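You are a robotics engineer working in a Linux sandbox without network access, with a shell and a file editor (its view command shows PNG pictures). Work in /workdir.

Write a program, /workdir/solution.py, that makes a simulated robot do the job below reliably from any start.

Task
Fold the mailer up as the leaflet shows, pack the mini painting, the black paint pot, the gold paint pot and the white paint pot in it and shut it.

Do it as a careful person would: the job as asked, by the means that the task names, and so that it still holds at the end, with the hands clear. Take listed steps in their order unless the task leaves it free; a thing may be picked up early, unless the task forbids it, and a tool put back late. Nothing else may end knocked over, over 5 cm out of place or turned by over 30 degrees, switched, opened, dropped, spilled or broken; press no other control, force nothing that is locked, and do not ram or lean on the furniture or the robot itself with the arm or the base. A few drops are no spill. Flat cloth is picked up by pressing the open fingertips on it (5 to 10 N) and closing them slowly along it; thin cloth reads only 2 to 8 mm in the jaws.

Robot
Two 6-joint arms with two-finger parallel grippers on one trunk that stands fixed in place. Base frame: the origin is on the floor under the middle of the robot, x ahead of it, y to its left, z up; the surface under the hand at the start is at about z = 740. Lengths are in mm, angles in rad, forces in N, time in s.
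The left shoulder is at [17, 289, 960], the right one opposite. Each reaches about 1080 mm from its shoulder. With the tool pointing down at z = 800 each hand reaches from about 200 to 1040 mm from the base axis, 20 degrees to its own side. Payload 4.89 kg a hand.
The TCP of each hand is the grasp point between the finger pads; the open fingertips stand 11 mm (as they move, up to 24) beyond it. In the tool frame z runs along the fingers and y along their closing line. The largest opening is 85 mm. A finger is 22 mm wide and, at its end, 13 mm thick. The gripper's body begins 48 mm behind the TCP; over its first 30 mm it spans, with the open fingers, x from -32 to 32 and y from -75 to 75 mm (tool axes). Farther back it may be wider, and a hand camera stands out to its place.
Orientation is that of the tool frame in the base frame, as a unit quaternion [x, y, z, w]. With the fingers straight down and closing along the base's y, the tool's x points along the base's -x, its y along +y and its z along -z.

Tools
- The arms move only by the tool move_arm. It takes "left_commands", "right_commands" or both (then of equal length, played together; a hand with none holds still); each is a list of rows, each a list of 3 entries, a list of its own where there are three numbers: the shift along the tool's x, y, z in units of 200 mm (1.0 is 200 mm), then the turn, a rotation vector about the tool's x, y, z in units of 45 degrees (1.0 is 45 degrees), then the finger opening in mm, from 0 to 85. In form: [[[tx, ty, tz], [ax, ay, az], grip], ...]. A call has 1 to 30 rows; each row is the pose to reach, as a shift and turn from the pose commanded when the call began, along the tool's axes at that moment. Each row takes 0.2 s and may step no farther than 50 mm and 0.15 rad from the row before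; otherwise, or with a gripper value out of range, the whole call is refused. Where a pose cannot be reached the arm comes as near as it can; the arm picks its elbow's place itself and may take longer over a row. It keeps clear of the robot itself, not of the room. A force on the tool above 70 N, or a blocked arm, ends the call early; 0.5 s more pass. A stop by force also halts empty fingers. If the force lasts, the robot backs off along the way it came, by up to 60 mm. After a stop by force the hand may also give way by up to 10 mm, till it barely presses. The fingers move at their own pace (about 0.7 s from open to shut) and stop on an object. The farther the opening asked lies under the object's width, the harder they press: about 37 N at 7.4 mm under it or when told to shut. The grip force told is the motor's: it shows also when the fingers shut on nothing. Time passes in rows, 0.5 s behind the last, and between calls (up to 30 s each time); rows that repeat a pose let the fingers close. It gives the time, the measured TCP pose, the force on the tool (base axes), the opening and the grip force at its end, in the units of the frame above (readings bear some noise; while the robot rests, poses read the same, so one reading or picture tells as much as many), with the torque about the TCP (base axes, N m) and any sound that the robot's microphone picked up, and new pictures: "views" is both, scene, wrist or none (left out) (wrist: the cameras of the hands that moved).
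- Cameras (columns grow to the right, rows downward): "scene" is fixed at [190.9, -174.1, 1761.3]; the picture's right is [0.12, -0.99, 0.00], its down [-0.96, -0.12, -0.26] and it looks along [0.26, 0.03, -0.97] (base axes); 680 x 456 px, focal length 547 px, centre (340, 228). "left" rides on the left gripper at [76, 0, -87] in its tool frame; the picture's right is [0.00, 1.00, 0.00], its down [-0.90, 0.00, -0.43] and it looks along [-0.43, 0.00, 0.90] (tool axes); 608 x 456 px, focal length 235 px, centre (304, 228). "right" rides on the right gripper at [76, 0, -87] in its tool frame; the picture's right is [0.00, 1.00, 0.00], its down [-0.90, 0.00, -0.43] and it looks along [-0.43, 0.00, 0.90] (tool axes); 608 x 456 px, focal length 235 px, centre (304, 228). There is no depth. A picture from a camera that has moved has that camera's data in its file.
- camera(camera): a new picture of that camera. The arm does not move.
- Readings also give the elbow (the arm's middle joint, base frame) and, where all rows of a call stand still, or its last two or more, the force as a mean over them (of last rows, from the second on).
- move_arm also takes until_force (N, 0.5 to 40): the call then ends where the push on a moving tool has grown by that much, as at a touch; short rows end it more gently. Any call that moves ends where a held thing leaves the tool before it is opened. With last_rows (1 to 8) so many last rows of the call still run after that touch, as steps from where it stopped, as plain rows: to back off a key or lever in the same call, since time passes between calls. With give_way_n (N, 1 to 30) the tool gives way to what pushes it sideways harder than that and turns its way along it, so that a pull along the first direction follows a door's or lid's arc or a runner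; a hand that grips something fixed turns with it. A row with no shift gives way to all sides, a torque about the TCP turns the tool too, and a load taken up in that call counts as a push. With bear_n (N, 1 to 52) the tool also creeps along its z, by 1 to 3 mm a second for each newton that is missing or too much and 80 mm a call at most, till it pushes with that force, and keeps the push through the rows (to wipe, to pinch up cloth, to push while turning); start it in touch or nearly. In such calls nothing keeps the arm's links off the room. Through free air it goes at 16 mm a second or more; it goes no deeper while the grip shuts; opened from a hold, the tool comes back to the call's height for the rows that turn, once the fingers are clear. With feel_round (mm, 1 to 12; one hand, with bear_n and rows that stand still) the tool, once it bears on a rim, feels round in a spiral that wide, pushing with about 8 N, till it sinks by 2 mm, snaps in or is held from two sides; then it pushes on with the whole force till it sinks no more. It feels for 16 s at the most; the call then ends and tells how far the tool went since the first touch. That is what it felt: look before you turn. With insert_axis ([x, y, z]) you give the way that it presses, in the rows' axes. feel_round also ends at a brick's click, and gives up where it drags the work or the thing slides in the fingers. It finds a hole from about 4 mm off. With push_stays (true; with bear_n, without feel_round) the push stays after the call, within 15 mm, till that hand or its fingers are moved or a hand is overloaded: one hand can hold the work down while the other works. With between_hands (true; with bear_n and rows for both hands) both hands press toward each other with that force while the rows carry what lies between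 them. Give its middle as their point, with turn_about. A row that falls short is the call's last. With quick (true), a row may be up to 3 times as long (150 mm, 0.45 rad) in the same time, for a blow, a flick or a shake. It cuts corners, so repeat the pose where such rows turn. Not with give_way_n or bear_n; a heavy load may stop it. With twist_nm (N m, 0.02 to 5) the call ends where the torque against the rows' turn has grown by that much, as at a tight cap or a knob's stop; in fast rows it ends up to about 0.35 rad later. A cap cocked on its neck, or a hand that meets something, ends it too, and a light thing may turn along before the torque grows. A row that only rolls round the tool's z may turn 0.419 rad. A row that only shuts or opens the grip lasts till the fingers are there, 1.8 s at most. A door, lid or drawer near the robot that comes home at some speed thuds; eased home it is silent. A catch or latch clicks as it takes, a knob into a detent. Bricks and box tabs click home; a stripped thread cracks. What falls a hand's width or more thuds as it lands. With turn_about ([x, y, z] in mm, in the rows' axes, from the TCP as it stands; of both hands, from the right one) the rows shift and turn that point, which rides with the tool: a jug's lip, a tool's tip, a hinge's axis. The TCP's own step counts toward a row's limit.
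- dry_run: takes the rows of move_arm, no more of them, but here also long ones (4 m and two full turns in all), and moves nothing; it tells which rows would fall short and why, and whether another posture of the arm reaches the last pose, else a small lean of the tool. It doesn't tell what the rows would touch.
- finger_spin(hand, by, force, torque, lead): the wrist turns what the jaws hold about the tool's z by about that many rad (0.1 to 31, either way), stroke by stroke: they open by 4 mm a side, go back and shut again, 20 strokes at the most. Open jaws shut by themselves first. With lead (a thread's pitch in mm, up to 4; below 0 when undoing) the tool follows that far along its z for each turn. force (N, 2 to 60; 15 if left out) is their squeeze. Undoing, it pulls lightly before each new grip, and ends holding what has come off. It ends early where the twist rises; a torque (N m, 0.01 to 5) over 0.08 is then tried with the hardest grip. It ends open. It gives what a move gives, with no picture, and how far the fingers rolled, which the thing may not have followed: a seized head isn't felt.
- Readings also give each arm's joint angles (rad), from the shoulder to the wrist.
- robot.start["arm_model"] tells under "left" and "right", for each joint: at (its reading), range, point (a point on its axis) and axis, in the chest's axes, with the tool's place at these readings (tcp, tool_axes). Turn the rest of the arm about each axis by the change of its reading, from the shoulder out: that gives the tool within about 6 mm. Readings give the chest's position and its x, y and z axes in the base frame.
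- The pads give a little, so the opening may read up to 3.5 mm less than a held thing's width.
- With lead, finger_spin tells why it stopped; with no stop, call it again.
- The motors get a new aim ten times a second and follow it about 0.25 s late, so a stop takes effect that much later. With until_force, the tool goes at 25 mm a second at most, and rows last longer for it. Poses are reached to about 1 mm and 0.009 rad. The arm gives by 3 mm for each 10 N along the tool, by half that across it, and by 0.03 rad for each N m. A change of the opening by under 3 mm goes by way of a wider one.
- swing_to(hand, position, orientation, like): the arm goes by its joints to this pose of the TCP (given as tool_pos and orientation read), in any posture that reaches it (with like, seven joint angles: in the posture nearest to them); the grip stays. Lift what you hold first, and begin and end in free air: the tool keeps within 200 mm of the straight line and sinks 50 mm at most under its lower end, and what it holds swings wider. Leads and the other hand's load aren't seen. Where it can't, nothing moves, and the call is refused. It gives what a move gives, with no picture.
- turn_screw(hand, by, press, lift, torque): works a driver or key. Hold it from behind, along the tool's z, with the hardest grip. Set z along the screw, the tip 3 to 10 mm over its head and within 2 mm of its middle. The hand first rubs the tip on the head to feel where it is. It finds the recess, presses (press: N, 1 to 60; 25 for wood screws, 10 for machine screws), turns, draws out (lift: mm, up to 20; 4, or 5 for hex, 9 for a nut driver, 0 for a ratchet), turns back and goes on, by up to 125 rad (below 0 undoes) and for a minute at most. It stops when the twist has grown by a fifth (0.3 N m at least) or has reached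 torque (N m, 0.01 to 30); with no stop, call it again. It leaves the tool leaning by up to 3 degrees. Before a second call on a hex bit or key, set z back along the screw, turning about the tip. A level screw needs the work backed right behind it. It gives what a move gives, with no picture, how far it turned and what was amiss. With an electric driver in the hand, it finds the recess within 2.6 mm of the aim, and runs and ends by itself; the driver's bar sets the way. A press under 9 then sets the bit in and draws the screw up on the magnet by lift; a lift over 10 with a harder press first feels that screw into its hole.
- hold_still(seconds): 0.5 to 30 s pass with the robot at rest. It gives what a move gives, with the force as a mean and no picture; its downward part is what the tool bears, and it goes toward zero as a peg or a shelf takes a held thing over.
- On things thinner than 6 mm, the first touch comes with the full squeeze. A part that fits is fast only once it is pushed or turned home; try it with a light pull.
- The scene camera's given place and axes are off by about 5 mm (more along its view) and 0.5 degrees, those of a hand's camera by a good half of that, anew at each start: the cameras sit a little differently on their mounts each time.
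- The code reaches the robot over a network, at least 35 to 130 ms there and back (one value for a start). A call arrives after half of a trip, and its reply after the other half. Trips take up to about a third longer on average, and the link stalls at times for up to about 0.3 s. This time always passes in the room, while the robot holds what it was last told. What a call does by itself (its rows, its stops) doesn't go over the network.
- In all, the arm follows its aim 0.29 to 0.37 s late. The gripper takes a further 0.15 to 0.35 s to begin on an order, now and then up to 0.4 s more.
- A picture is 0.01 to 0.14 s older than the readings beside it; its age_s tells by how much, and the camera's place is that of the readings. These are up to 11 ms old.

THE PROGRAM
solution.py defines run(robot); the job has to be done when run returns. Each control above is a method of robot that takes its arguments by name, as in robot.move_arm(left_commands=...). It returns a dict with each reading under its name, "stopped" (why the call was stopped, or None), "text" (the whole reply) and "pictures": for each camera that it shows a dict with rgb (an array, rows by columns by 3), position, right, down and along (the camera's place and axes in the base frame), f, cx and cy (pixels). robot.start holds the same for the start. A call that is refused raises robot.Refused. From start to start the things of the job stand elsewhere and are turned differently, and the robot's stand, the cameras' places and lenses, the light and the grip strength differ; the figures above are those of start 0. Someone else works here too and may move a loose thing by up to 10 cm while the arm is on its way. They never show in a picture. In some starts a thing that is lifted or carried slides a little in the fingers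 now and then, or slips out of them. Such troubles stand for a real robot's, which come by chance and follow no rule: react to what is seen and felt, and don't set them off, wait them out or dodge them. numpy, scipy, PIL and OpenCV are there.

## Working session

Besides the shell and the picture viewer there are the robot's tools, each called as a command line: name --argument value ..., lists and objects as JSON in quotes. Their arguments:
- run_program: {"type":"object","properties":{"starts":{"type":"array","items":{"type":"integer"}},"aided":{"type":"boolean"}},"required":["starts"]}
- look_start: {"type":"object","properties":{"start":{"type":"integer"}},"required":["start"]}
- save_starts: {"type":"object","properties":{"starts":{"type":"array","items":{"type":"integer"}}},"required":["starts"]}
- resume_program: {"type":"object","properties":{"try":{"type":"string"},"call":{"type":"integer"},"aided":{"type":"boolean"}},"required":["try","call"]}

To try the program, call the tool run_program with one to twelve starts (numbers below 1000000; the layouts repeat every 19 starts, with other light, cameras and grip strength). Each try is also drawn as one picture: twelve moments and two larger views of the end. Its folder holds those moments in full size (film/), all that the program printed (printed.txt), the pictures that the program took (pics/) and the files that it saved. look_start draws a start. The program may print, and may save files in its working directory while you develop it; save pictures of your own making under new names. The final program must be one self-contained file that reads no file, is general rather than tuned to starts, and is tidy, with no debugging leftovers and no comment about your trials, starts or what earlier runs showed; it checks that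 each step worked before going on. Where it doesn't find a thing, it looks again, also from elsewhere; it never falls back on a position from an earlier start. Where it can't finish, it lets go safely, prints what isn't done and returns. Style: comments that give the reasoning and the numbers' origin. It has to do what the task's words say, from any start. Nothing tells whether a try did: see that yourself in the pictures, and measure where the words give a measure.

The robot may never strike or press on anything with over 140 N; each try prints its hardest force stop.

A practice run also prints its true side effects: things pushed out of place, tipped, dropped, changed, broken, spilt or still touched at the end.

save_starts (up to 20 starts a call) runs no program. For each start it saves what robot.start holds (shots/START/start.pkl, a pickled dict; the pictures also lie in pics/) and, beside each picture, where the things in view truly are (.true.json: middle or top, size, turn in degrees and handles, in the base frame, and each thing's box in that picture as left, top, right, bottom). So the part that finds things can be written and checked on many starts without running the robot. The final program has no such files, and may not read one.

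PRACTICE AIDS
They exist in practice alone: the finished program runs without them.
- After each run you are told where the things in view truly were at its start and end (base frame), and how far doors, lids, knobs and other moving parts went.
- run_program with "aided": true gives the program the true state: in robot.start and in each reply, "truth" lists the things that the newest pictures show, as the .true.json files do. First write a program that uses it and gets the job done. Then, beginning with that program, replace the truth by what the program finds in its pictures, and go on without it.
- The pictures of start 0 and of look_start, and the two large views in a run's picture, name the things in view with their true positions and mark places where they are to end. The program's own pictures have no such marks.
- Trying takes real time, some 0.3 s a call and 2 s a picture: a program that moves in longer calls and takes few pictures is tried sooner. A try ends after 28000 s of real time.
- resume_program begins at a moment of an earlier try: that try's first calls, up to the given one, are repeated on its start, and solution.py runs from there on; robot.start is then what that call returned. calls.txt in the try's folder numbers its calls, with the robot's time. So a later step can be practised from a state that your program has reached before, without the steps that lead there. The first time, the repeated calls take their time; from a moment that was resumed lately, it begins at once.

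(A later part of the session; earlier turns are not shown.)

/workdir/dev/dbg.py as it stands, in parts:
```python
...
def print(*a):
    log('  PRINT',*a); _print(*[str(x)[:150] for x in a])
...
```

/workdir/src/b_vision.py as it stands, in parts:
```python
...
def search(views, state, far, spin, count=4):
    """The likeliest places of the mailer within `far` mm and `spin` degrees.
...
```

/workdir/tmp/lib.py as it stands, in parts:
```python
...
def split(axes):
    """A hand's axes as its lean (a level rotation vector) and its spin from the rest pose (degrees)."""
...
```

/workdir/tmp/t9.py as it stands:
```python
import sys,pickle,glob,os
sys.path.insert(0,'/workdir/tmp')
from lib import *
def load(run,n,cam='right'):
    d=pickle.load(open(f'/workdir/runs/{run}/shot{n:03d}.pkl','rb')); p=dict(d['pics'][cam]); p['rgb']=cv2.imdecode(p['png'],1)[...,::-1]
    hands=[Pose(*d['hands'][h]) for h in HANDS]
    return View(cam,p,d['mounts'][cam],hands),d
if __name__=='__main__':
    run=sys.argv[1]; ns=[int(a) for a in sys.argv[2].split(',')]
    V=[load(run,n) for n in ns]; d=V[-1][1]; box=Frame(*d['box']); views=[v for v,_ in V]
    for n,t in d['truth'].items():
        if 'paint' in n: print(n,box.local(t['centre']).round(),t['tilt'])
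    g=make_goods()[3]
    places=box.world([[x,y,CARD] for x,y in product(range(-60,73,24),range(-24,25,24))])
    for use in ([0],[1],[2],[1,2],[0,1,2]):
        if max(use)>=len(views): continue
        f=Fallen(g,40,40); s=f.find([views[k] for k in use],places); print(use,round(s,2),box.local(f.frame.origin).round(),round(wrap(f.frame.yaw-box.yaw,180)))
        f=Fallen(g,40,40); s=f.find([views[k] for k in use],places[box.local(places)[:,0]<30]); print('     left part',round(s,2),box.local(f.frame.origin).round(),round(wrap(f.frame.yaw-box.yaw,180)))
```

run_program --starts '[158,135,113,160,161,162,163,164]' --aided true

```text
start 158: the program ran to its end; ended at 905 s after 447 calls; force stops 0; side effects: none; picture: runs/068_start158/film.png
truly, at the start (base frame, mm): mailer middle [423.0, 220.0, 741.0], turned -60.0 degrees; mini painting middle [389.0, -158.0, 754.0], turned -162.0 degrees; mailer inside top [426.0, 222.0, 743.0], turned -60.0 degrees; black paint pot middle [468.0, -77.0, 758.0], turned -174.0 degrees; gold paint pot middle [486.0, -153.0, 758.0], turned -165.0 degrees; white paint pot middle [504.0, -229.0, 758.0], turned -156.0 degrees; mailer leaflet middle [753.0, -77.0, 873.0], turned -84.0 degrees; mailer back wall middle [491.0, 260.0, 741.0], turned to -0.0 degrees (shut 90.0, open 0.0); small goods board middle [438.0, -167.0, 743.0], turned -166.0 degrees; mailer right back ear middle [545.0, 164.0, 741.0], turned to 0.0 degrees (shut 90.0, open 0.0); mailer lid middle [558.0, 298.0, 741.0], turned to -0.0 degrees (shut 90.0, open 0.0); mailer right lid wing middle [608.0, 212.0, 741.0], turned to 0.0 degrees (shut 90.0, open 0.0); mailer right outer wall middle [482.0, 117.0, 741.0], turned to -0.0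 degrees (shut 90.0, open 0.0); mailer right wall top middle [497.0, 91.0, 741.0], turned to -0.0 degrees (shut 90.0, open 0.0); mailer left back ear middle [435.0, 354.0, 741.0], turned to 0.0 degrees (shut 90.0, open 0.0); mailer tuck flap middle [622.0, 335.0, 741.0], turned to -0.0 degrees (shut 90.0, open 0.0)
truly, at the end (base frame, mm): mailer right wall top middle [500.0, 244.0, 797.0], turned to 84.3 degrees (shut 90.0, open 0.0); mailer left wall top middle [502.0, 420.0, 797.0], turned to 85.4 degrees (shut 90.0, open 0.0); mailer right lid wing middle [500.0, 253.0, 774.0], turned to 91.8 degrees (shut 90.0, open 0.0); mailer left lid wing middle [502.0, 411.0, 774.0], turned to 92.0 degrees (shut 90.0, open 0.0); mailer right outer wall middle [500.0, 241.0, 769.0], turned to 89.5 degrees (shut 90.0, open 0.0); mailer right inner wall middle [500.0, 248.0, 770.0], turned to 94.9 degrees (shut 90.0, open 0.0); mailer left outer wall middle [502.0, 423.0, 769.0], turned to 89.5 degrees (shut 90.0, open 0.0); mailer left inner wall middle [502.0, 416.0, 770.0], turned to 93.8 degrees (shut 90.0, open 0.0); mailer lid middle [501.0, 332.0, 794.0], turned to 91.3 degrees (shut 90.0, open 0.0); mailer front wall middle [449.0, 332.0, 769.0], turned to 89.0 degrees (shut 90.0, open 0.0); mailer tuck flap middle [452.0, 332.0, 768.0], turned to 88.3 degrees (shut 90.0, open 0.0); mailer back wall middle [551.0, 331.0, 769.0], turned to 91.4 degrees (shut 90.0, open 0.0); mailer leaflet middle [753.0, -77.0, 873.0], turned -84.0 degrees; small goods board middle [438.0, -167.0, 743.0], turned -166.0 degrees
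truly, parts that move: mailer back wall turns from 90 (shut) to 0 (open) degrees: -0 at the start, -0 to 149.6 on the way, 91.4 at the end; mailer right back ear turns from 90 (shut) to 0 (open) degrees: 0 at the start, -15.2 to 164.5 on the way, 89.5 at the end; mailer lid turns from 90 (shut) to 0 (open) degrees: -0 at the start, -0 to 91.3 on the way, 91.3 at the end; mailer right lid wing turns from 90 (shut) to 0 (open) degrees: 0 at the start, 0 to 156.1 on the way, 91.8 at the end; mailer right outer wall turns from 90 (shut) to 0 (open) degrees: -0 at the start, -0 to 90.8 on the way, 89.5 at the end; mailer right wall top turns from 90 (shut) to 0 (open) degrees: -0 at the start, -0 to 90.6 on the way, 84.3 at the end; mailer left back ear turns from 90 (shut) to 0 (open) degrees: 0 at the start, -33.5 to 165.6 on the way, 89.4 at the end; mailer tuck flap turns from 90 (shut) to 0 (open) degrees: -0 at the start, -0 to 118.6 on the way, 88.3 at the end
Setback: stopped in row 13 (right hand): the held thing left the tool; the commanded pose is now the measured one.
The mailer is folded, packed and shut.

start 135: the program ran to its end; ended at 859 s after 442 calls; force stops 0; side effects: none; picture: runs/068_start135/film.png
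truly, at the start (base frame, mm): mailer middle [474.0, 134.0, 741.0], turned -70.0 degrees; mini painting middle [570.0, -275.0, 754.0], turned -71.0 degrees; mailer inside top [478.0, 135.0, 743.0], turned -70.0 degrees; black paint pot middle [488.0, -198.0, 758.0], turned -83.0 degrees; gold paint pot middle [564.0, -178.0, 758.0], turned -74.0 degrees; white paint pot middle [639.0, -159.0, 758.0], turned -65.0 degrees; small goods board middle [578.0, -226.0, 743.0], turned -75.0 degrees; mailer right lid wing middle [656.0, 94.0, 741.0], turned to 0.0 degrees (shut 90.0, open 0.0); mailer lid middle [621.0, 187.0, 741.0], turned to -0.0 degrees (shut 90.0, open 0.0); mailer back wall middle [549.0, 161.0, 741.0], turned to -0.0 degrees (shut 90.0, open 0.0); mailer right back ear middle [584.0, 57.0, 741.0], turned to 0.0 degrees (shut 90.0, open 0.0); mailer tuck flap middle [691.0, 212.0, 741.0], turned to -0.0 degrees (shut 90.0, open 0.0); mailer right outer wall middle [514.0, 23.0, 741.0], turned to -0.0 degrees (shut 90.0, open 0.0); mailer left lid wing middle [588.0, 281.0, 741.0], turned to 0.0 degrees (shut 90.0, open 0.0); mailer right wall top middle [525.0, -6.0, 741.0], turned to -0.0 degrees (shut 90.0, open 0.0); mailer left back ear middle [510.0, 264.0, 741.0], turned to 0.0 degrees (shut 90.0, open 0.0)
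truly, at the end (base frame, mm): mailer right wall top middle [507.0, 242.0, 797.0], turned to 82.3 degrees (shut 90.0, open 0.0); mailer left wall top middle [507.0, 417.0, 797.0], turned to 83.8 degrees (shut 90.0, open 0.0); mailer right lid wing middle [508.0, 250.0, 774.0], turned to 91.3 degrees (shut 90.0, open 0.0); mailer left lid wing middle [508.0, 408.0, 774.0], turned to 92.8 degrees (shut 90.0, open 0.0); mailer right outer wall middle [507.0, 238.0, 769.0], turned to 89.6 degrees (shut 90.0, open 0.0); mailer right inner wall middle [507.0, 246.0, 771.0], turned to 96.9 degrees (shut 90.0, open 0.0); mailer left outer wall middle [507.0, 420.0, 769.0], turned to 89.5 degrees (shut 90.0, open 0.0); mailer left inner wall middle [507.0, 413.0, 771.0], turned to 95.4 degrees (shut 90.0, open 0.0); mailer lid middle [508.0, 329.0, 794.0], turned to 91.3 degrees (shut 90.0, open 0.0); mailer front wall middle [455.0, 329.0, 769.0], turned to 89.0 degrees (shut 90.0, open 0.0); mailer tuck flap middle [458.0, 329.0, 768.0], turned to 88.3 degrees (shut 90.0, open 0.0); mailer back wall middle [558.0, 329.0, 769.0], turned to 91.4 degrees (shut 90.0, open 0.0)
truly, parts that move: mailer right lid wing turns from 90 (shut) to 0 (open) degrees: 0 at the start, 0 to 155.5 on the way, 91.3 at the end; mailer lid turns from 90 (shut) to 0 (open) degrees: -0 at the start, -0 to 91.3 on the way, 91.3 at the end; mailer back wall turns from 90 (shut) to 0 (open) degrees: -0 at the start, -0 to 148.6 on the way, 91.4 at the end; mailer right back ear turns from 90 (shut) to 0 (open) degrees: 0 at the start, -13 to 163.8 on the way, 90.1 at the end; mailer tuck flap turns from 90 (shut) to 0 (open) degrees: -0 at the start, -0 to 116.3 on the way, 88.3 at the end; mailer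 right outer wall turns from 90 (shut) to 0 (open) degrees: -0 at the start, -0 to 90.7 on the way, 89.6 at the end; mailer left lid wing turns from 90 (shut) to 0 (open) degrees: 0 at the start, 0 to 157.8 on the way, 92.8 at the end; mailer right wall top turns from 90 (shut) to 0 (open) degrees: -0 at the start, -0 to 97.6 on the way, 82.3 at the end
Setback: stopped in row 15 (right hand): the held thing left the tool; the commanded pose is now the measured one.
The mailer is folded, packed and shut.

start 113: the program ran to its end; ended at 848 s after 431 calls; force stops 0; side effects: none; picture: runs/068_start113/film.png
truly, at the start (base frame, mm): mailer middle [437.0, 237.0, 741.0], turned -59.0 degrees; mini painting middle [474.0, -228.0, 754.0], turned -109.0 degrees; mailer inside top [440.0, 239.0, 743.0], turned -59.0 degrees; black paint pot middle [455.0, -117.0, 758.0], turned -121.0 degrees; gold paint pot middle [527.0, -147.0, 758.0], turned -112.0 degrees; white paint pot middle [599.0, -177.0, 758.0], turned -103.0 degrees; mailer tuck flap middle [635.0, 354.0, 741.0], turned to -0.0 degrees (shut 90.0, open 0.0); mailer right lid wing middle [623.0, 231.0, 741.0], turned to 0.0 degrees (shut 90.0, open 0.0); mailer lid middle [572.0, 317.0, 741.0], turned to -0.0 degrees (shut 90.0, open 0.0); mailer back wall middle [505.0, 277.0, 741.0], turned to -0.0 degrees (shut 90.0, open 0.0); mailer right back ear middle [560.0, 182.0, 741.0], turned to 0.0 degrees (shut 90.0, open 0.0); mailer left lid wing middle [522.0, 403.0, 741.0], turned to 0.0 degrees (shut 90.0, open 0.0); mailer leaflet middle [782.0, -174.0, 873.0], turned -91.0 degrees; mailer left back ear middle [448.0, 371.0, 741.0], turned to 0.0 degrees (shut 90.0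, open 0.0); mailer right outer wall middle [497.0, 135.0, 741.0], turned to -0.0 degrees (shut 90.0, open 0.0); mailer right wall top middle [513.0, 108.0, 741.0], turned to -0.0 degrees (shut 90.0, open 0.0)
truly, at the end (base frame, mm): mailer right wall top middle [495.0, 252.0, 797.0], turned to 87.2 degrees (shut 90.0, open 0.0); mailer left wall top middle [495.0, 428.0, 797.0], turned to 88.9 degrees (shut 90.0, open 0.0); mailer right lid wing middle [495.0, 261.0, 774.0], turned to 92.1 degrees (shut 90.0, open 0.0); mailer right outer wall middle [495.0, 249.0, 769.0], turned to 89.5 degrees (shut 90.0, open 0.0); mailer right inner wall middle [495.0, 256.0, 770.0], turned to 92.0 degrees (shut 90.0, open 0.0); mailer left lid wing middle [496.0, 419.0, 774.0], turned to 91.7 degrees (shut 90.0, open 0.0); mailer left outer wall middle [495.0, 431.0, 769.0], turned to 89.5 degrees (shut 90.0, open 0.0); mailer left inner wall middle [495.0, 424.0, 770.0], turned to 90.3 degrees (shut 90.0, open 0.0); mailer lid middle [495.0, 340.0, 794.0], turned to 91.3 degrees (shut 90.0, open 0.0); mailer front wall middle [443.0, 340.0, 769.0], turned to 89.0 degrees (shut 90.0, open 0.0); mailer tuck flap middle [446.0, 340.0, 768.0], turned to 88.3 degrees (shut 90.0, open 0.0); mailer back wall middle [546.0, 340.0, 769.0], turned to 91.4 degrees (shut 90.0, open 0.0)
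truly, parts that move: mailer tuck flap turns from 90 (shut) to 0 (open) degrees: -0 at the start, -0 to 117.8 on the way, 88.3 at the end; mailer right lid wing turns from 90 (shut) to 0 (open) degrees: 0 at the start, 0 to 157 on the way, 92.1 at the end; mailer lid turns from 90 (shut) to 0 (open) degrees: -0 at the start, -1.3 to 91.3 on the way, 91.3 at the end; mailer back wall turns from 90 (shut) to 0 (open) degrees: -0 at the start, -0 to 148.7 on the way, 91.4 at the end; mailer right back ear turns from 90 (shut) to 0 (open) degrees: 0 at the start, -13 to 164.4 on the way, 89.4 at the end; mailer left lid wing turns from 90 (shut) to 0 (open) degrees: 0 at the start, 0 to 156 on the way, 91.7 at the end; mailer left back ear turns from 90 (shut) to 0 (open) degrees: 0 at the start, -29.5 to 163.3 on the way, 89.4 at the end; mailer right outer wall turns from 90 (shut) to 0 (open) degrees: -0 at the start, -0 to 90.8 on the way, 89.5 at the end
The mailer is folded, packed and shut.

start 160: the program ran to its end; ended at 874 s after 449 calls; force stops 0; side effects: none; picture: runs/068_start160/film.png
truly, at the start (base frame, mm): mailer middle [447.0, 303.0, 741.0], turned -114.0 degrees; mini painting middle [492.0, -113.0, 754.0], turned -102.0 degrees; mailer inside top [450.0, 302.0, 743.0], turned -114.0 degrees; black paint pot middle [460.0, -5.0, 758.0], turned -114.0 degrees; gold paint pot middle [535.0, -26.0, 758.0], turned -105.0 degrees; white paint pot middle [610.0, -47.0, 758.0], turned -96.0 degrees; small goods board middle [523.0, -75.0, 743.0], turned -106.0 degrees; mailer left back ear middle [562.0, 372.0, 741.0], turned to 0.0 degrees (shut 90.0, open 0.0); mailer left lid wing middle [631.0, 331.0, 741.0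], turned to 0.0 degrees (shut 90.0, open 0.0); mailer back wall middle [519.0, 271.0, 741.0], turned to -0.0 degrees (shut 90.0, open 0.0); mailer leaflet middle [795.0, -105.0, 873.0], turned -90.0 degrees; mailer left outer wall middle [495.0, 412.0, 741.0], turned to -0.0 degrees (shut 90.0, open 0.0); mailer lid middle [590.0, 240.0, 741.0], turned to -0.0 degrees (shut 90.0, open 0.0); mailer left wall top middle [507.0, 440.0, 741.0], turned to -0.0 degrees (shut 90.0, open 0.0); mailer left inner wall middle [519.0, 467.0, 741.0], turned to -0.0 degrees (shut 90.0, open 0.0); mailer tuck flap middle [657.0, 210.0, 741.0], turned to -0.0 degrees (shut 90.0, open 0.0)
truly, at the end (base frame, mm): mailer right wall top middle [509.0, 260.0, 797.0], turned to 83.8 degrees (shut 90.0, open 0.0); mailer left wall top middle [509.0, 435.0, 797.0], turned to 83.7 degrees (shut 90.0, open 0.0); mailer right front ear middle [476.0, 260.0, 770.0], turned to 89.7 degrees (shut 90.0, open 0.0); mailer left front ear middle [476.0, 435.0, 770.0], turned to 89.4 degrees (shut 90.0, open 0.0); mailer right lid wing middle [509.0, 269.0, 774.0], turned to 92.5 degrees (shut 90.0, open 0.0); mailer left lid wing middle [509.0, 427.0, 774.0], turned to 91.3 degrees (shut 90.0, open 0.0); mailer right outer wall middle [509.0, 257.0, 769.0], turned to 89.5 degrees (shut 90.0, open 0.0); mailer right inner wall middle [509.0, 264.0, 771.0], turned to 95.4 degrees (shut 90.0, open 0.0); mailer left outer wall middle [509.0, 439.0, 769.0], turned to 89.5 degrees (shut 90.0, open 0.0); mailer left inner wall middle [509.0, 432.0, 771.0], turned to 95.5 degrees (shut 90.0, open 0.0); mailer lid middle [509.0, 348.0, 794.0], turned to 91.3 degrees (shut 90.0, open 0.0); mailer front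 wall middle [454.0, 348.0, 769.0], turned to 83.2 degrees (shut 90.0, open 0.0); mailer tuck flap middle [460.0, 348.0, 768.0], turned to 88.1 degrees (shut 90.0, open 0.0); mailer back wall middle [559.0, 348.0, 769.0], turned to 91.4 degrees (shut 90.0, open 0.0); small goods board middle [523.0, -75.0, 743.0], turned -106.0 degrees
truly, parts that move: mailer left back ear turns from 90 (shut) to 0 (open) degrees: 0 at the start, -27.8 to 164.7 on the way, 89.5 at the end; mailer left lid wing turns from 90 (shut) to 0 (open) degrees: 0 at the start, 0 to 155.4 on the way, 91.3 at the end; mailer back wall turns from 90 (shut) to 0 (open) degrees: -0 at the start, -0.1 to 148.2 on the way, 91.4 at the end; mailer left outer wall turns from 90 (shut) to 0 (open) degrees: -0 at the start, -0.2 to 90.8 on the way, 89.5 at the end; mailer lid turns from 90 (shut) to 0 (open) degrees: -0 at the start, -0 to 91.3 on the way, 91.3 at the end; mailer left wall top turns from 90 (shut) to 0 (open) degrees: -0 at the start, -0 to 92.3 on the way, 83.7 at the end; mailer left inner wall turns from 90 (shut) to 0 (open) degrees: -0 at the start, -0 to 104.8 on the way, 95.5 at the end; mailer tuck flap turns from 90 (shut) to 0 (open) degrees: -0 at the start, -0 to 120.2 on the way, 88.1 at the end
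Setback: stopped in row 8 (right hand): the held thing left the tool; the commanded pose is now the measured one.
The mailer is folded, packed and shut.

start 161: the program ran to its end; ended at 889 s after 445 calls; force stops 0; side effects: none; picture: runs/068_start161/film.png
truly, at the start (base frame, mm): mailer middle [458.0, 197.0, 741.0], turned -91.0 degrees; mini painting middle [491.0, -204.0, 754.0], turned -130.0 degrees; mailer inside top [462.0, 197.0, 743.0], turned -91.0 degrees; black paint pot middle [514.0, -94.0, 758.0], turned -142.0 degrees; gold paint pot middle [570.0, -148.0, 758.0], turned -133.0 degrees; white paint pot middle [626.0, -202.0, 758.0], turned -124.0 degrees; mailer lid middle [614.0, 195.0, 741.0], turned to -0.0 degrees (shut 90.0, open 0.0); mailer left lid wing middle [616.0, 295.0, 741.0], turned to 0.0 degrees (shut 90.0, open 0.0); mailer back wall middle [537.0, 196.0, 741.0], turned to -0.0 degrees (shut 90.0, open 0.0); mailer left back ear middle [537.0, 306.0, 741.0], turned to 0.0 degrees (shut 90.0, open 0.0); mailer tuck flap middle [688.0, 194.0, 741.0], turned to -0.0 degrees (shut 90.0, open 0.0); mailer right lid wing middle [613.0, 96.0, 741.0], turned to 0.0 degrees (shut 90.0, open 0.0); mailer left outer wall middle [459.0, 316.0, 741.0], turned to -0.0 degrees (shut 90.0, open 0.0); mailer right back ear middle [534.0, 87.0, 741.0], turned to 0.0 degrees (shut 90.0, open 0.0); mailer left wall top middle [460.0, 347.0, 741.0], turned to -0.0 degrees (shut 90.0, open 0.0); mailer left inner wall middle [460.0, 377.0, 741.0], turned to -0.0 degrees (shut 90.0, open 0.0)
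truly, at the end (base frame, mm): mailer left wall top middle [513.0, 421.0, 797.0], turned to 83.4 degrees (shut 90.0, open 0.0); mailer right wall top middle [507.0, 246.0, 797.0], turned to 87.4 degrees (shut 90.0, open 0.0); mailer left lid wing middle [513.0, 412.0, 774.0], turned to 91.8 degrees (shut 90.0, open 0.0); mailer left outer wall middle [513.0, 425.0, 769.0], turned to 89.5 degrees (shut 90.0, open 0.0); mailer right lid wing middle [508.0, 255.0, 774.0], turned to 91.4 degrees (shut 90.0, open 0.0); mailer left inner wall middle [513.0, 418.0, 771.0], turned to 95.8 degrees (shut 90.0, open 0.0); mailer right outer wall middle [507.0, 243.0, 769.0], turned to 89.5 degrees (shut 90.0, open 0.0); mailer right inner wall middle [507.0, 250.0, 770.0], turned to 91.8 degrees (shut 90.0, open 0.0); mailer lid middle [510.0, 334.0, 794.0], turned to 91.3 degrees (shut 90.0, open 0.0); mailer front wall middle [458.0, 335.0, 769.0], turned to 89.0 degrees (shut 90.0, open 0.0); mailer tuck flap middle [461.0, 335.0, 768.0], turned to 88.3 degrees (shut 90.0, open 0.0); mailer back wall middle [561.0, 332.0, 769.0], turned to 91.4 degrees (shut 90.0, open 0.0); small goods board middle [537.0, -186.0, 743.0], turned -134.0 degrees
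truly, parts that move: mailer lid turns from 90 (shut) to 0 (open) degrees: -0 at the start, -0 to 91.3 on the way, 91.3 at the end; mailer left lid wing turns from 90 (shut) to 0 (open) degrees: 0 at the start, 0 to 156.2 on the way, 91.8 at the end; mailer back wall turns from 90 (shut) to 0 (open) degrees: -0 at the start, -0 to 148.8 on the way, 91.4 at the end; mailer left back ear turns from 90 (shut) to 0 (open) degrees: 0 at the start, -30 to 163.2 on the way, 89.4 at the end; mailer tuck flap turns from 90 (shut) to 0 (open) degrees: -0 at the start, -0 to 118.4 on the way, 88.3 at the end; mailer right lid wing turns from 90 (shut) to 0 (open) degrees: 0 at the start, 0 to 155.7 on the way, 91.4 at the end; mailer left outer wall turns from 90 (shut) to 0 (open) degrees: -0 at the start, -0.2 to 90.8 on the way, 89.5 at the end; mailer right back ear turns from 90 (shut) to 0 (open) degrees: 0 at the start, -13.2 to 164 on the way, 90 at the end
Setback: the fingers landed on something beside the mini painting.
The mailer is folded, packed and shut.

start 162: the program ran to its end; ended at 994 s after 489 calls; force stops 0; side effects: none; picture: runs/068_start162/film.png
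truly, at the start (base frame, mm): mailer middle [461.0, 171.0, 741.0], turned -112.0 degrees; mini painting middle [588.0, -153.0, 754.0], turned 88.0 degrees; mailer inside top [464.0, 170.0, 743.0], turned -112.0 degrees; black paint pot middle [638.0, -254.0, 758.0], turned 76.0 degrees; gold paint pot middle [561.0, -246.0, 758.0], turned 85.0 degrees; white paint pot middle [483.0, -238.0, 758.0], turned 94.0 degrees; mailer left lid wing middle [643.0, 205.0, 741.0], turned to 0.0 degrees (shut 90.0, open 0.0); mailer left back ear middle [573.0, 244.0, 741.0], turned to 0.0 degrees (shut 90.0, open 0.0); mailer lid middle [606.0, 113.0, 741.0], turned to -0.0 degrees (shut 90.0, open 0.0); mailer tuck flap middle [674.0, 86.0, 741.0], turned to -0.0 degrees (shut 90.0, open 0.0); mailer back wall middle [534.0, 142.0, 741.0], turned to -0.0 degrees (shut 90.0, open 0.0); mailer left wall top middle [516.0, 310.0, 741.0], turned to -0.0 degrees (shut 90.0, open 0.0); mailer left inner wall middle [527.0, 338.0, 741.0], turned to -0.0 degrees (shut 90.0, open 0.0); mailer left outer wall middle [505.0, 281.0, 741.0], turned to -0.0 degrees (shut 90.0, open 0.0); small goods board middle [564.0, -196.0, 743.0], turned 84.0 degrees; mailer leaflet middle [831.0, -196.0, 873.0], turned -87.0 degrees
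truly, at the end (base frame, mm): mailer right wall top middle [503.0, 241.0, 797.0], turned to 81.0 degrees (shut 90.0, open 0.0); mailer left wall top middle [509.0, 416.0, 797.0], turned to 81.4 degrees (shut 90.0, open 0.0); mailer right lid wing middle [504.0, 250.0, 774.0], turned to 92.0 degrees (shut 90.0, open 0.0); mailer left lid wing middle [509.0, 407.0, 774.0], turned to 93.1 degrees (shut 90.0, open 0.0); mailer right outer wall middle [503.0, 237.0, 769.0], turned to 89.6 degrees (shut 90.0, open 0.0); mailer right inner wall middle [503.0, 244.0, 771.0], turned to 98.2 degrees (shut 90.0, open 0.0); mailer left outer wall middle [509.0, 419.0, 769.0], turned to 89.6 degrees (shut 90.0, open 0.0); mailer left inner wall middle [509.0, 412.0, 771.0], turned to 97.8 degrees (shut 90.0, open 0.0); mailer lid middle [506.0, 328.0, 794.0], turned to 91.3 degrees (shut 90.0, open 0.0); mailer front wall middle [454.0, 330.0, 769.0], turned to 89.0 degrees (shut 90.0, open 0.0); mailer tuck flap middle [457.0, 330.0, 768.0], turned to 88.3 degrees (shut 90.0, open 0.0); mailer back wall middle [557.0, 327.0, 769.0], turned to 91.4 degrees (shut 90.0, open 0.0)
truly, parts that move: mailer left lid wing turns from 90 (shut) to 0 (open) degrees: 0 at the start, 0 to 158.1 on the way, 93.1 at the end; mailer left back ear turns from 90 (shut) to 0 (open) degrees: 0 at the start, -33 to 168.8 on the way, 89.4 at the end; mailer lid turns from 90 (shut) to 0 (open) degrees: -0 at the start, -0 to 91.3 on the way, 91.3 at the end; mailer tuck flap turns from 90 (shut) to 0 (open) degrees: -0 at the start, -0 to 115.2 on the way, 88.3 at the end; mailer back wall turns from 90 (shut) to 0 (open) degrees: -0 at the start, -0 to 149.5 on the way, 91.4 at the end; mailer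 left wall top turns from 90 (shut) to 0 (open) degrees: -0 at the start, -0 to 92.4 on the way, 81.4 at the end; mailer left inner wall turns from 90 (shut) to 0 (open) degrees: -0 at the start, -0 to 99.7 on the way, 97.8 at the end; mailer left outer wall turns from 90 (shut) to 0 (open) degrees: -0 at the start, -0.2 to 90.7 on the way, 89.6 at the end
Setback: stopped in row 10 (right hand): the held thing left the tool; the commanded pose is now the measured one.
Setback: stopped in row 8 (right hand): the held thing left the tool; the commanded pose is now the measured one.
The mailer is folded, packed and shut.

start 163: the program ran to its end; ended at 857 s after 432 calls; force stops 0; side effects: none; picture: runs/068_start163/film.png
truly, at the start (base frame, mm): mailer middle [813.0, 201.0, 741.0], turned -30.0 degrees; mini painting middle [787.0, -124.0, 754.0], turned 157.0 degrees; mailer inside top [815.0, 205.0, 743.0], turned -30.0 degrees; black paint pot middle [899.0, -114.0, 758.0], turned 145.0 degrees; gold paint pot middle [863.0, -184.0, 758.0], turned 154.0 degrees; white paint pot middle [827.0, -253.0, 758.0], turned 163.0 degrees; mailer left inner wall middle [657.0, 291.0, 741.0], turned to -0.0 degrees (shut 90.0, open 0.0); mailer left wall top middle [683.0, 276.0, 741.0], turned to -0.0 degrees (shut 90.0, open 0.0); mailer left outer wall middle [710.0, 260.0, 741.0], turned to -0.0 degrees (shut 90.0, open 0.0); mailer left back ear middle [756.0, 323.0, 741.0], turned to 0.0 degrees (shut 90.0, open 0.0); mailer left front ear middle [679.0, 189.0, 741.0], turned to -0.0 degrees (shut 90.0, open 0.0); mailer left lid wing middle [805.0, 387.0, 741.0], turned to 0.0 degrees (shut 90.0, open 0.0); mailer back wall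 middle [852.0, 270.0, 741.0], turned to -0.0 degrees (shut 90.0, open 0.0); mailer front wall middle [773.0, 133.0, 741.0], turned to 0.0 degrees (shut 90.0, open 0.0); mailer lid middle [891.0, 337.0, 741.0], turned to -0.0 degrees (shut 90.0, open 0.0); small goods board middle [817.0, -162.0, 743.0], turned 153.0 degrees
truly, at the end (base frame, mm): mailer left wall top middle [704.0, 314.0, 797.0], turned to 80.7 degrees (shut 90.0, open 0.0); mailer right wall top middle [707.0, 139.0, 797.0], turned to 81.4 degrees (shut 90.0, open 0.0); mailer right lid wing middle [708.0, 148.0, 774.0], turned to 91.5 degrees (shut 90.0, open 0.0); mailer left lid wing middle [704.0, 306.0, 774.0], turned to 92.0 degrees (shut 90.0, open 0.0); mailer left outer wall middle [704.0, 318.0, 769.0], turned to 89.6 degrees (shut 90.0, open 0.0); mailer right outer wall middle [707.0, 136.0, 769.0], turned to 89.6 degrees (shut 90.0, open 0.0); mailer left inner wall middle [704.0, 311.0, 771.0], turned to 98.5 degrees (shut 90.0, open 0.0); mailer right inner wall middle [707.0, 143.0, 771.0], turned to 97.7 degrees (shut 90.0, open 0.0); mailer lid middle [706.0, 227.0, 794.0], turned to 91.3 degrees (shut 90.0, open 0.0); mailer front wall middle [653.0, 226.0, 769.0], turned to 89.0 degrees (shut 90.0, open 0.0); mailer back wall middle [756.0, 228.0, 769.0], turned to 91.4 degrees (shut 90.0, open 0.0); small goods board middle [817.0, -162.0, 743.0], turned 153.0 degrees
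truly, parts that move: mailer left inner wall turns from 90 (shut) to 0 (open) degrees: -0 at the start, -0 to 109.9 on the way, 98.5 at the end; mailer left wall top turns from 90 (shut) to 0 (open) degrees: -0 at the start, -0 to 96.2 on the way, 80.7 at the end; mailer left outer wall turns from 90 (shut) to 0 (open) degrees: -0 at the start, -0.2 to 90.8 on the way, 89.6 at the end; mailer left back ear turns from 90 (shut) to 0 (open) degrees: 0 at the start, -28 to 164.9 on the way, 89.4 at the end; mailer left front ear turns from 90 (shut) to 0 (open) degrees: -0 at the start, -16.9 to 170 on the way, 89.5 at the end; mailer left lid wing turns from 90 (shut) to 0 (open) degrees: 0 at the start, 0 to 156.8 on the way, 92 at the end; mailer back wall turns from 90 (shut) to 0 (open) degrees: -0 at the start, -0.1 to 148.3 on the way, 91.4 at the end; mailer front wall turns from 90 (shut) to 0 (open) degrees: 0 at the start, 0 to 142.3 on the way, 89 at the end
The mailer is folded, packed and shut.

start 164: the program ran to its end; ended at 874 s after 447 calls; force stops 0; side effects: none; picture: runs/068_start164/film.png
truly, at the start (base frame, mm): mailer middle [484.0, 292.0, 741.0], turned -100.0 degrees; mini painting middle [442.0, -122.0, 754.0], turned 160.0 degrees; mailer inside top [488.0, 292.0, 743.0], turned -100.0 degrees; black paint pot middle [554.0, -106.0, 758.0], turned 148.0 degrees; gold paint pot middle [522.0, -177.0, 758.0], turned 157.0 degrees; white paint pot middle [489.0, -248.0, 758.0], turned 166.0 degrees; mailer leaflet middle [755.0, -147.0, 873.0], turned -92.0 degrees; mailer left lid wing middle [656.0, 364.0, 741.0], turned to 0.0 degrees (shut 90.0, open 0.0); mailer left back ear middle [579.0,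 388.0, 741.0], turned to 0.0 degrees (shut 90.0, open 0.0); mailer back wall middle [562.0, 279.0, 741.0], turned to -0.0 degrees (shut 90.0, open 0.0); mailer lid middle [638.0, 266.0, 741.0], turned to -0.0 degrees (shut 90.0, open 0.0); mailer left outer wall middle [504.0, 409.0, 741.0], turned to -0.0 degrees (shut 90.0, open 0.0); mailer tuck flap middle [711.0, 254.0, 741.0], turned to -0.0 degrees (shut 90.0, open 0.0); mailer left wall top middle [509.0, 440.0, 741.0], turned to -0.0 degrees (shut 90.0, open 0.0); mailer left inner wall middle [514.0, 469.0, 741.0], turned to -0.0 degrees (shut 90.0, open 0.0); mailer right lid wing middle [622.0, 168.0, 741.0], turned to 0.0 degrees (shut 90.0, open 0.0)
truly, at the end (base frame, mm): mailer left wall top middle [506.0, 428.0, 797.0], turned to 85.3 degrees (shut 90.0, open 0.0); mailer right wall top middle [507.0, 253.0, 797.0], turned to 84.2 degrees (shut 90.0, open 0.0); mailer left lid wing middle [507.0, 420.0, 774.0], turned to 91.7 degrees (shut 90.0, open 0.0); mailer right lid wing middle [507.0, 262.0, 774.0], turned to 91.6 degrees (shut 90.0, open 0.0); mailer left outer wall middle [506.0, 432.0, 769.0], turned to 89.5 degrees (shut 90.0, open 0.0); mailer left inner wall middle [506.0, 425.0, 770.0], turned to 93.9 degrees (shut 90.0, open 0.0); mailer right outer wall middle [507.0, 250.0, 769.0], turned to 89.5 degrees (shut 90.0, open 0.0); mailer right inner wall middle [507.0, 257.0, 770.0], turned to 95.0 degrees (shut 90.0, open 0.0); mailer lid middle [507.0, 341.0, 794.0], turned to 91.3 degrees (shut 90.0, open 0.0); mailer front wall middle [454.0, 341.0, 769.0], turned to 89.0 degrees (shut 90.0, open 0.0); mailer tuck flap middle [457.0, 341.0, 768.0], turned to 88.3 degrees (shut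 90.0, open 0.0); mailer back wall middle [557.0, 341.0, 769.0], turned to 91.4 degrees (shut 90.0, open 0.0); small goods board middle [475.0, -159.0, 743.0], turned 156.0 degrees
truly, parts that move: mailer left lid wing turns from 90 (shut) to 0 (open) degrees: 0 at the start, 0 to 155.9 on the way, 91.7 at the end; mailer left back ear turns from 90 (shut) to 0 (open) degrees: 0 at the start, -27.9 to 165.8 on the way, 89.4 at the end; mailer back wall turns from 90 (shut) to 0 (open) degrees: -0 at the start, -0 to 148.3 on the way, 91.4 at the end; mailer lid turns from 90 (shut) to 0 (open) degrees: -0 at the start, -0 to 91.3 on the way, 91.3 at the end; mailer left outer wall turns from 90 (shut) to 0 (open) degrees: -0 at the start, -0.2 to 90.7 on the way, 89.5 at the end; mailer tuck flap turns from 90 (shut) to 0 (open) degrees: -0 at the start, -0 to 117.3 on the way, 88.3 at the end; mailer left wall top turns from 90 (shut) to 0 (open) degrees: -0 at the start, -0 to 96.8 on the way, 85.3 at the end; mailer left inner wall turns from 90 (shut) to 0 (open) degrees: -0 at the start, -0 to 99.6 on the way, 93.9 at the end
Setback: stopped in row 12 (right hand): the held thing left the tool; the commanded pose is now the measured one.
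The mailer is folded, packed and shut.
```

```bash
cd /workdir && python3 dev/margins.py 068 | cut -c1-200; grep -E " F=|STEP|SOUND" runs/068_start160/log.txt | sed -n '/lift_side/,$p' | cut -c1-170 | head -50; cd tmp; cat src/*.py 2>/dev/null; cat ../src/*.py > lib.py; (OMP_NUM_THREADS=1 OPENBLAS_NUM_THREADS=1 python3 t13.py 068 > t13.out 2>&1 &)
```

```text
113  (0.74, 'glance<seat_tabs') (39, 'press:858') cl0.93m pi0.93m lo0.88m  [-37 -18 11] [-40 31 15] [19 29 15] [ 38 -20 15]
      SEE 4 calibrate:942<_cal True [0.97, 0.65, 0.97, 0.97, 0.94]  err[-4.6 -0.8] -0.1 WRONG
135 {'transfer whit': 2} (0.79, 'look:823<_look') (40, 'press:858') cl0.98m pi0.93m lo0.94b  [-36 -18 11] [-42 28 15] [19 28 15] [ 39 -19 15]
      PRINT Setback: stopped in row 15 (right hand): the held thing left the tool; the commanded pose is now the measured one.
158 {'transfer whit': 2} (0.74, 'look:823<_look') (39, 'press:858') cl0.96m pi0.84b lo0.87m  [-35 -16 11] [-38 28 15] [21 26 15] [ 39 -19 15]
      PRINT Setback: stopped in row 13 (right hand): the held thing left the tool; the commanded pose is now the measured one.
160 {'transfer whit': 2} (0.78, 'look_in:1361<hunt') (38, 'press:858') cl0.94m pi0.89m lo0.84m  [-37 -18 11] [-43 28 15] [18 28 15] [ 37 -19 15]
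      PRINT Setback: stopped in row 8 (right hand): the held thing left the tool; the commanded pose is now the measured one.
161 {'transfer mini': 2} (0.77, 'put_in:1461<transfer') (38, 'press:858') cl0.95m pi0.9b lo0.89m  [-36 -17 11] [-41 28 15] [19 27 15] [ 40 -20 15]
      PRINT Setback: the fingers landed on something beside the mini painting.
162 {'transfer blac': 3} (0.68, 'look_in:1361<hunt') (38, 'press:858') cl0.96m pi0.91b lo0.92m ['blac:look_in', 'blac:look_in', 'blac:look_in'] [-34 -16 12] [-44 30 15] [19 30 15] [ 40 -20 15]
      PRINT Setback: stopped in row 10 (right hand): the held thing left the tool; the commanded pose is now the measured one.
      PRINT Setback: stopped in row 8 (right hand): the held thing left the tool; the commanded pose is now the measured one.
163  (0.79, 'put_in:1461<transfer') (41, 'press:858') cl0.96m pi0.91g lo0.93m  [-39 -16 12] [-40 28 15] [19 30 15] [ 36 -19 15]
164 {'transfer blac': 2} (0.78, 'look:823<_look') (41, 'press:858') cl0.85m pi0.78b lo0.86m  [-37 -18 11] [-42 30 15] [18 29 15] [ 38 -19 15]
      PRINT Setback: stopped in row 12 (right hand): the held thing left the tool; the commanded pose is now the measured one.
  STEP lift_side -1
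343s #152 lift_side:1176 F=78 ro=3 mail@[500 334 757]-90t7 | r[ 59 -54  38] g2.9
346s #154 lift_side:1179 F=83 lo=12 lt=6 li=6 ro=1 mail@[501 335 742]-90t0 | l[-199  -20   16] g0.0 | r[ 56 -54  24] g2.9
  STEP roll_in -1
360s #163 roll_in:1191 F=89 | r[ 56 -52  24] g2.9
  STEP lift_side 1
   SOUND 179 heard: click
  STEP roll_in 1
  STEP seat_tabs
   SOUND 210 heard: click
  STEP transfer mini
  STEP nudge mini
  STEP transfer blac
  STEP nudge blac
  STEP transfer gold
  STEP transfer whit
  STEP transfer whit
  STEP fold_wing 1
723s #363 fold_wing:1617 F=90 B=91 rw=85 gold@[18 29 16]-103t1 | r[ 90  46 112] g46.0 F[ 2  1 -1]
  STEP fold_wing -1
  STEP shut
825s #418 tuck_flap:1643 F=83 Lid=65 T=120 blac@[-43  28  15]-117t0 | l[-11 -12  71] g52.3 F[ 0  6 10]
```

```bash
cd /workdir && grep -E "tuck_flap|press_home" runs/068_start160/log.txt | cut -c1-150; echo; grep -E "tuck_flap" runs/068_start161/log.txt | sed -n '10,22p' | cut -c1-150; cat > tmp/flapf.py <<'EOF'
import glob,re,sys
for log in sorted(sum([glob.glob(f'/workdir/runs/{r}_*/log.txt') for r in sys.argv[1:]],[])):
    L=[l for l in open(log) if 'tuck_flap:' in l and '| l[' in l]
    if len(L)<15: continue
    T=0;Lid=0;row=[]
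    for k,l in enumerate(L):
        m=re.search(r' T=(\d+)',l); T=int(m[1]) if m else T
        m=re.search(r' Lid=(\d+)',l); Lid=int(m[1]) if m else Lid
        f=re.search(r'F\[(.*?)\]',l)
        if 9<=k<=12: row.append(f"{Lid}/{T}:{f[1].split()[-1] if f else 0}")
    print(log.split('start')[-1][:3],*row,end=' | ')
EOF
python3 tmp/flapf.py 067 068
```

```text
  SEE 65 glance<tuck_flap True [0.92]  err[-0.4  0.9] 0.4 rt:93/83 lt:98/84 
793s #401 tuck_flap:1634  | r[ 95 -12  73] g50.0
802s #405 tuck_flap:1637 whit@[ 37 -19  15]-103t0 | l[ -9  25 153] g85.0
806s #406 tuck_flap:1638 Lid=51 | l[-10 -53 125] g85.8
808s #407 tuck_flap:1639  | l[ -9 -39 117] g56.6 F[-1  1  2]
810s #408 tuck_flap:1641  | l[-10 -38 111] g56.6
811s #409 tuck_flap:1641 T=50 | l[-10 -36 105] g56.6
812s #410 tuck_flap:1641 T=65 | l[-10 -32  99] g56.6
814s #411 tuck_flap:1641 T=80 | l[-10 -26  93] g56.7 F[ 1 -1  2]
816s #412 tuck_flap:1641 T=96 | l[-10 -19  86] g56.7 F[ 1 -3  3]
817s #413 tuck_flap:1641 T=109 | l[-10 -12  83] g55.5 F[-1 -2  4]
819s #414 tuck_flap:1641 T=117 | l[-10  -7  82] g57.3 F[-1 -2  7]
821s #415 tuck_flap:1643 Lid=55 T=114 | l[-10 -10  78] g56.9 F[-1 -3  6]
822s #416 tuck_flap:1643 Lid=59 T=112 | l[-10 -13  74] g56.9 F[ 0 -1  8]
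825s #418 tuck_flap:1643 F=83 Lid=65 T=120 blac@[-43  28  15]-117t0 | l[-11 -12  71] g52.3 F[ 0  6 10]
828s #420 tuck_flap:1643 Lid=75 T=97 mail@[508 346 741]-90t0 mini@[-38 -18  11]178t0 blac@[-42  29  15]-117t0 gold@[18 28 15]-103t0 whit@[ 37 -19  15]
830s #422 tuck_flap:1643 Lid=82 T=94 | l[-10 -19  63] g56.4 F[1 2 3]
833s #423 tuck_flap:1644 Lid=85 T=93 | l[-10 -32  66] g85.2 F[0 2 4]
835s #424 tuck_flap:1645 Lid=91 T=88 | l[-10 -32  63] g85.6 F[-1  1  5]
837s #425 tuck_flap:1646  | l[-10 -32  73] g85.1
839s #426 tuck_flap:1647 B=91 blac@[-43  28  15]-117t0 | l[-11 -32 153] g85.1
842s #428 tuck_flap:1648 mail@[509 348 741]-90t0 | r[ 95 -12  97] g49.9
  SEE 68 glance<press_home True [0.98]  at[507.9 348.7] -89.9 
862s #441 press_home:1656  | l[  1 -26  54] g0.0 F[ 2 -2  6]
866s #443 press_home:1659 mini@[-37 -18  11]178t0 | l[  0 -26  64] g0.0

833s #410 tuck_flap:1641 T=96 | l[-10 -19  86] g56.6 F[-2 -3  2]
834s #411 tuck_flap:1641 T=108 | l[-10 -12  82] g57.2 F[ 1 -4  5]
836s #412 tuck_flap:1641 T=118 | l[-10  -7  81] g57.6 F[ 0 -3  5]
838s #413 tuck_flap:1643 Lid=57 T=116 | l[-10 -10  76] g56.4 F[-1 -3  7]
840s #414 tuck_flap:1643 Lid=60 | l[-10 -11  73] g56.7 F[2 1 6]
841s #415 tuck_flap:1643 Lid=64 T=114 | l[-10 -13  70] g57.0 F[2 3 7]
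844s #417 tuck_flap:1643 Lid=74 T=101 mail@[510 333 741]-92t0 mini@[-36 -17  11]176t0 blac@[-41  28  15]-126t0 | l[-10 -18  67] g56.8 F[ 0 -1  7]
846s #418 tuck_flap:1643 Lid=81 T=97 | l[-10 -20  63] g56.8 F[-2  1  5]
848s #419 tuck_flap:1644 Lid=84 T=95 | l[ -9 -32  66] g85.2 F[0 3 4]
849s #420 tuck_flap:1645 Lid=91 T=88 | l[ -9 -32  63] g85.5 F[-1  1  6]
851s #421 tuck_flap:1646  | l[-10 -33  73] g85.2
852s #422 tuck_flap:1647 B=91 | l[ -9 -34 153] g85.2
856s #424 tuck_flap:1648  | r[ 94 -13  97] g50.1 F[-2  0  1]
148 50/118:2 55/118:2 59/116:6 65/110:4 | 149 48/119:1 53/119:3 58/117:3 62/117:6 | 150 53/119:5 57/119:6 61/116:6 66/110:6 | 151 51/116:5 55/116:4 59/114:4 63/112:5 | 152 52/119:6 56/119:6 61/115:6 66/112:6 | 153 52/117:6 56/114:6 61/111:7 66/108:8 | 154 52/117:3 55/116:2 58/113:4 64/111:5 | 155 51/120:3 55/120:3 58/116:4 62/116:7 | 156 53/117:6 57/117:6 62/115:6 67/110:6 | 157 52/116:4 56/116:3 59/114:4 63/114:6 | 159 54/112:6 58/112:5 62/112:7 66/108:7 | 113 55/116:7 59/116:7 64/112:6 69/109:6 | 135 51/116:4 56/116:2 60/114:4 64/112:6 | 158 51/119:5 55/119:2 59/116:5 64/113:4 | 160 51/117:7 55/114:6 59/112:8 65/120:10 | 161 53/118:5 57/116:7 60/116:6 64/114:7 | 162 51/115:5 56/115:3 59/113:4 64/111:5 | 163 53/119:6 57/119:6 62/116:7 67/112:7 | 164 51/117:4 56/117:3 60/117:3 63/114:7 | 
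```

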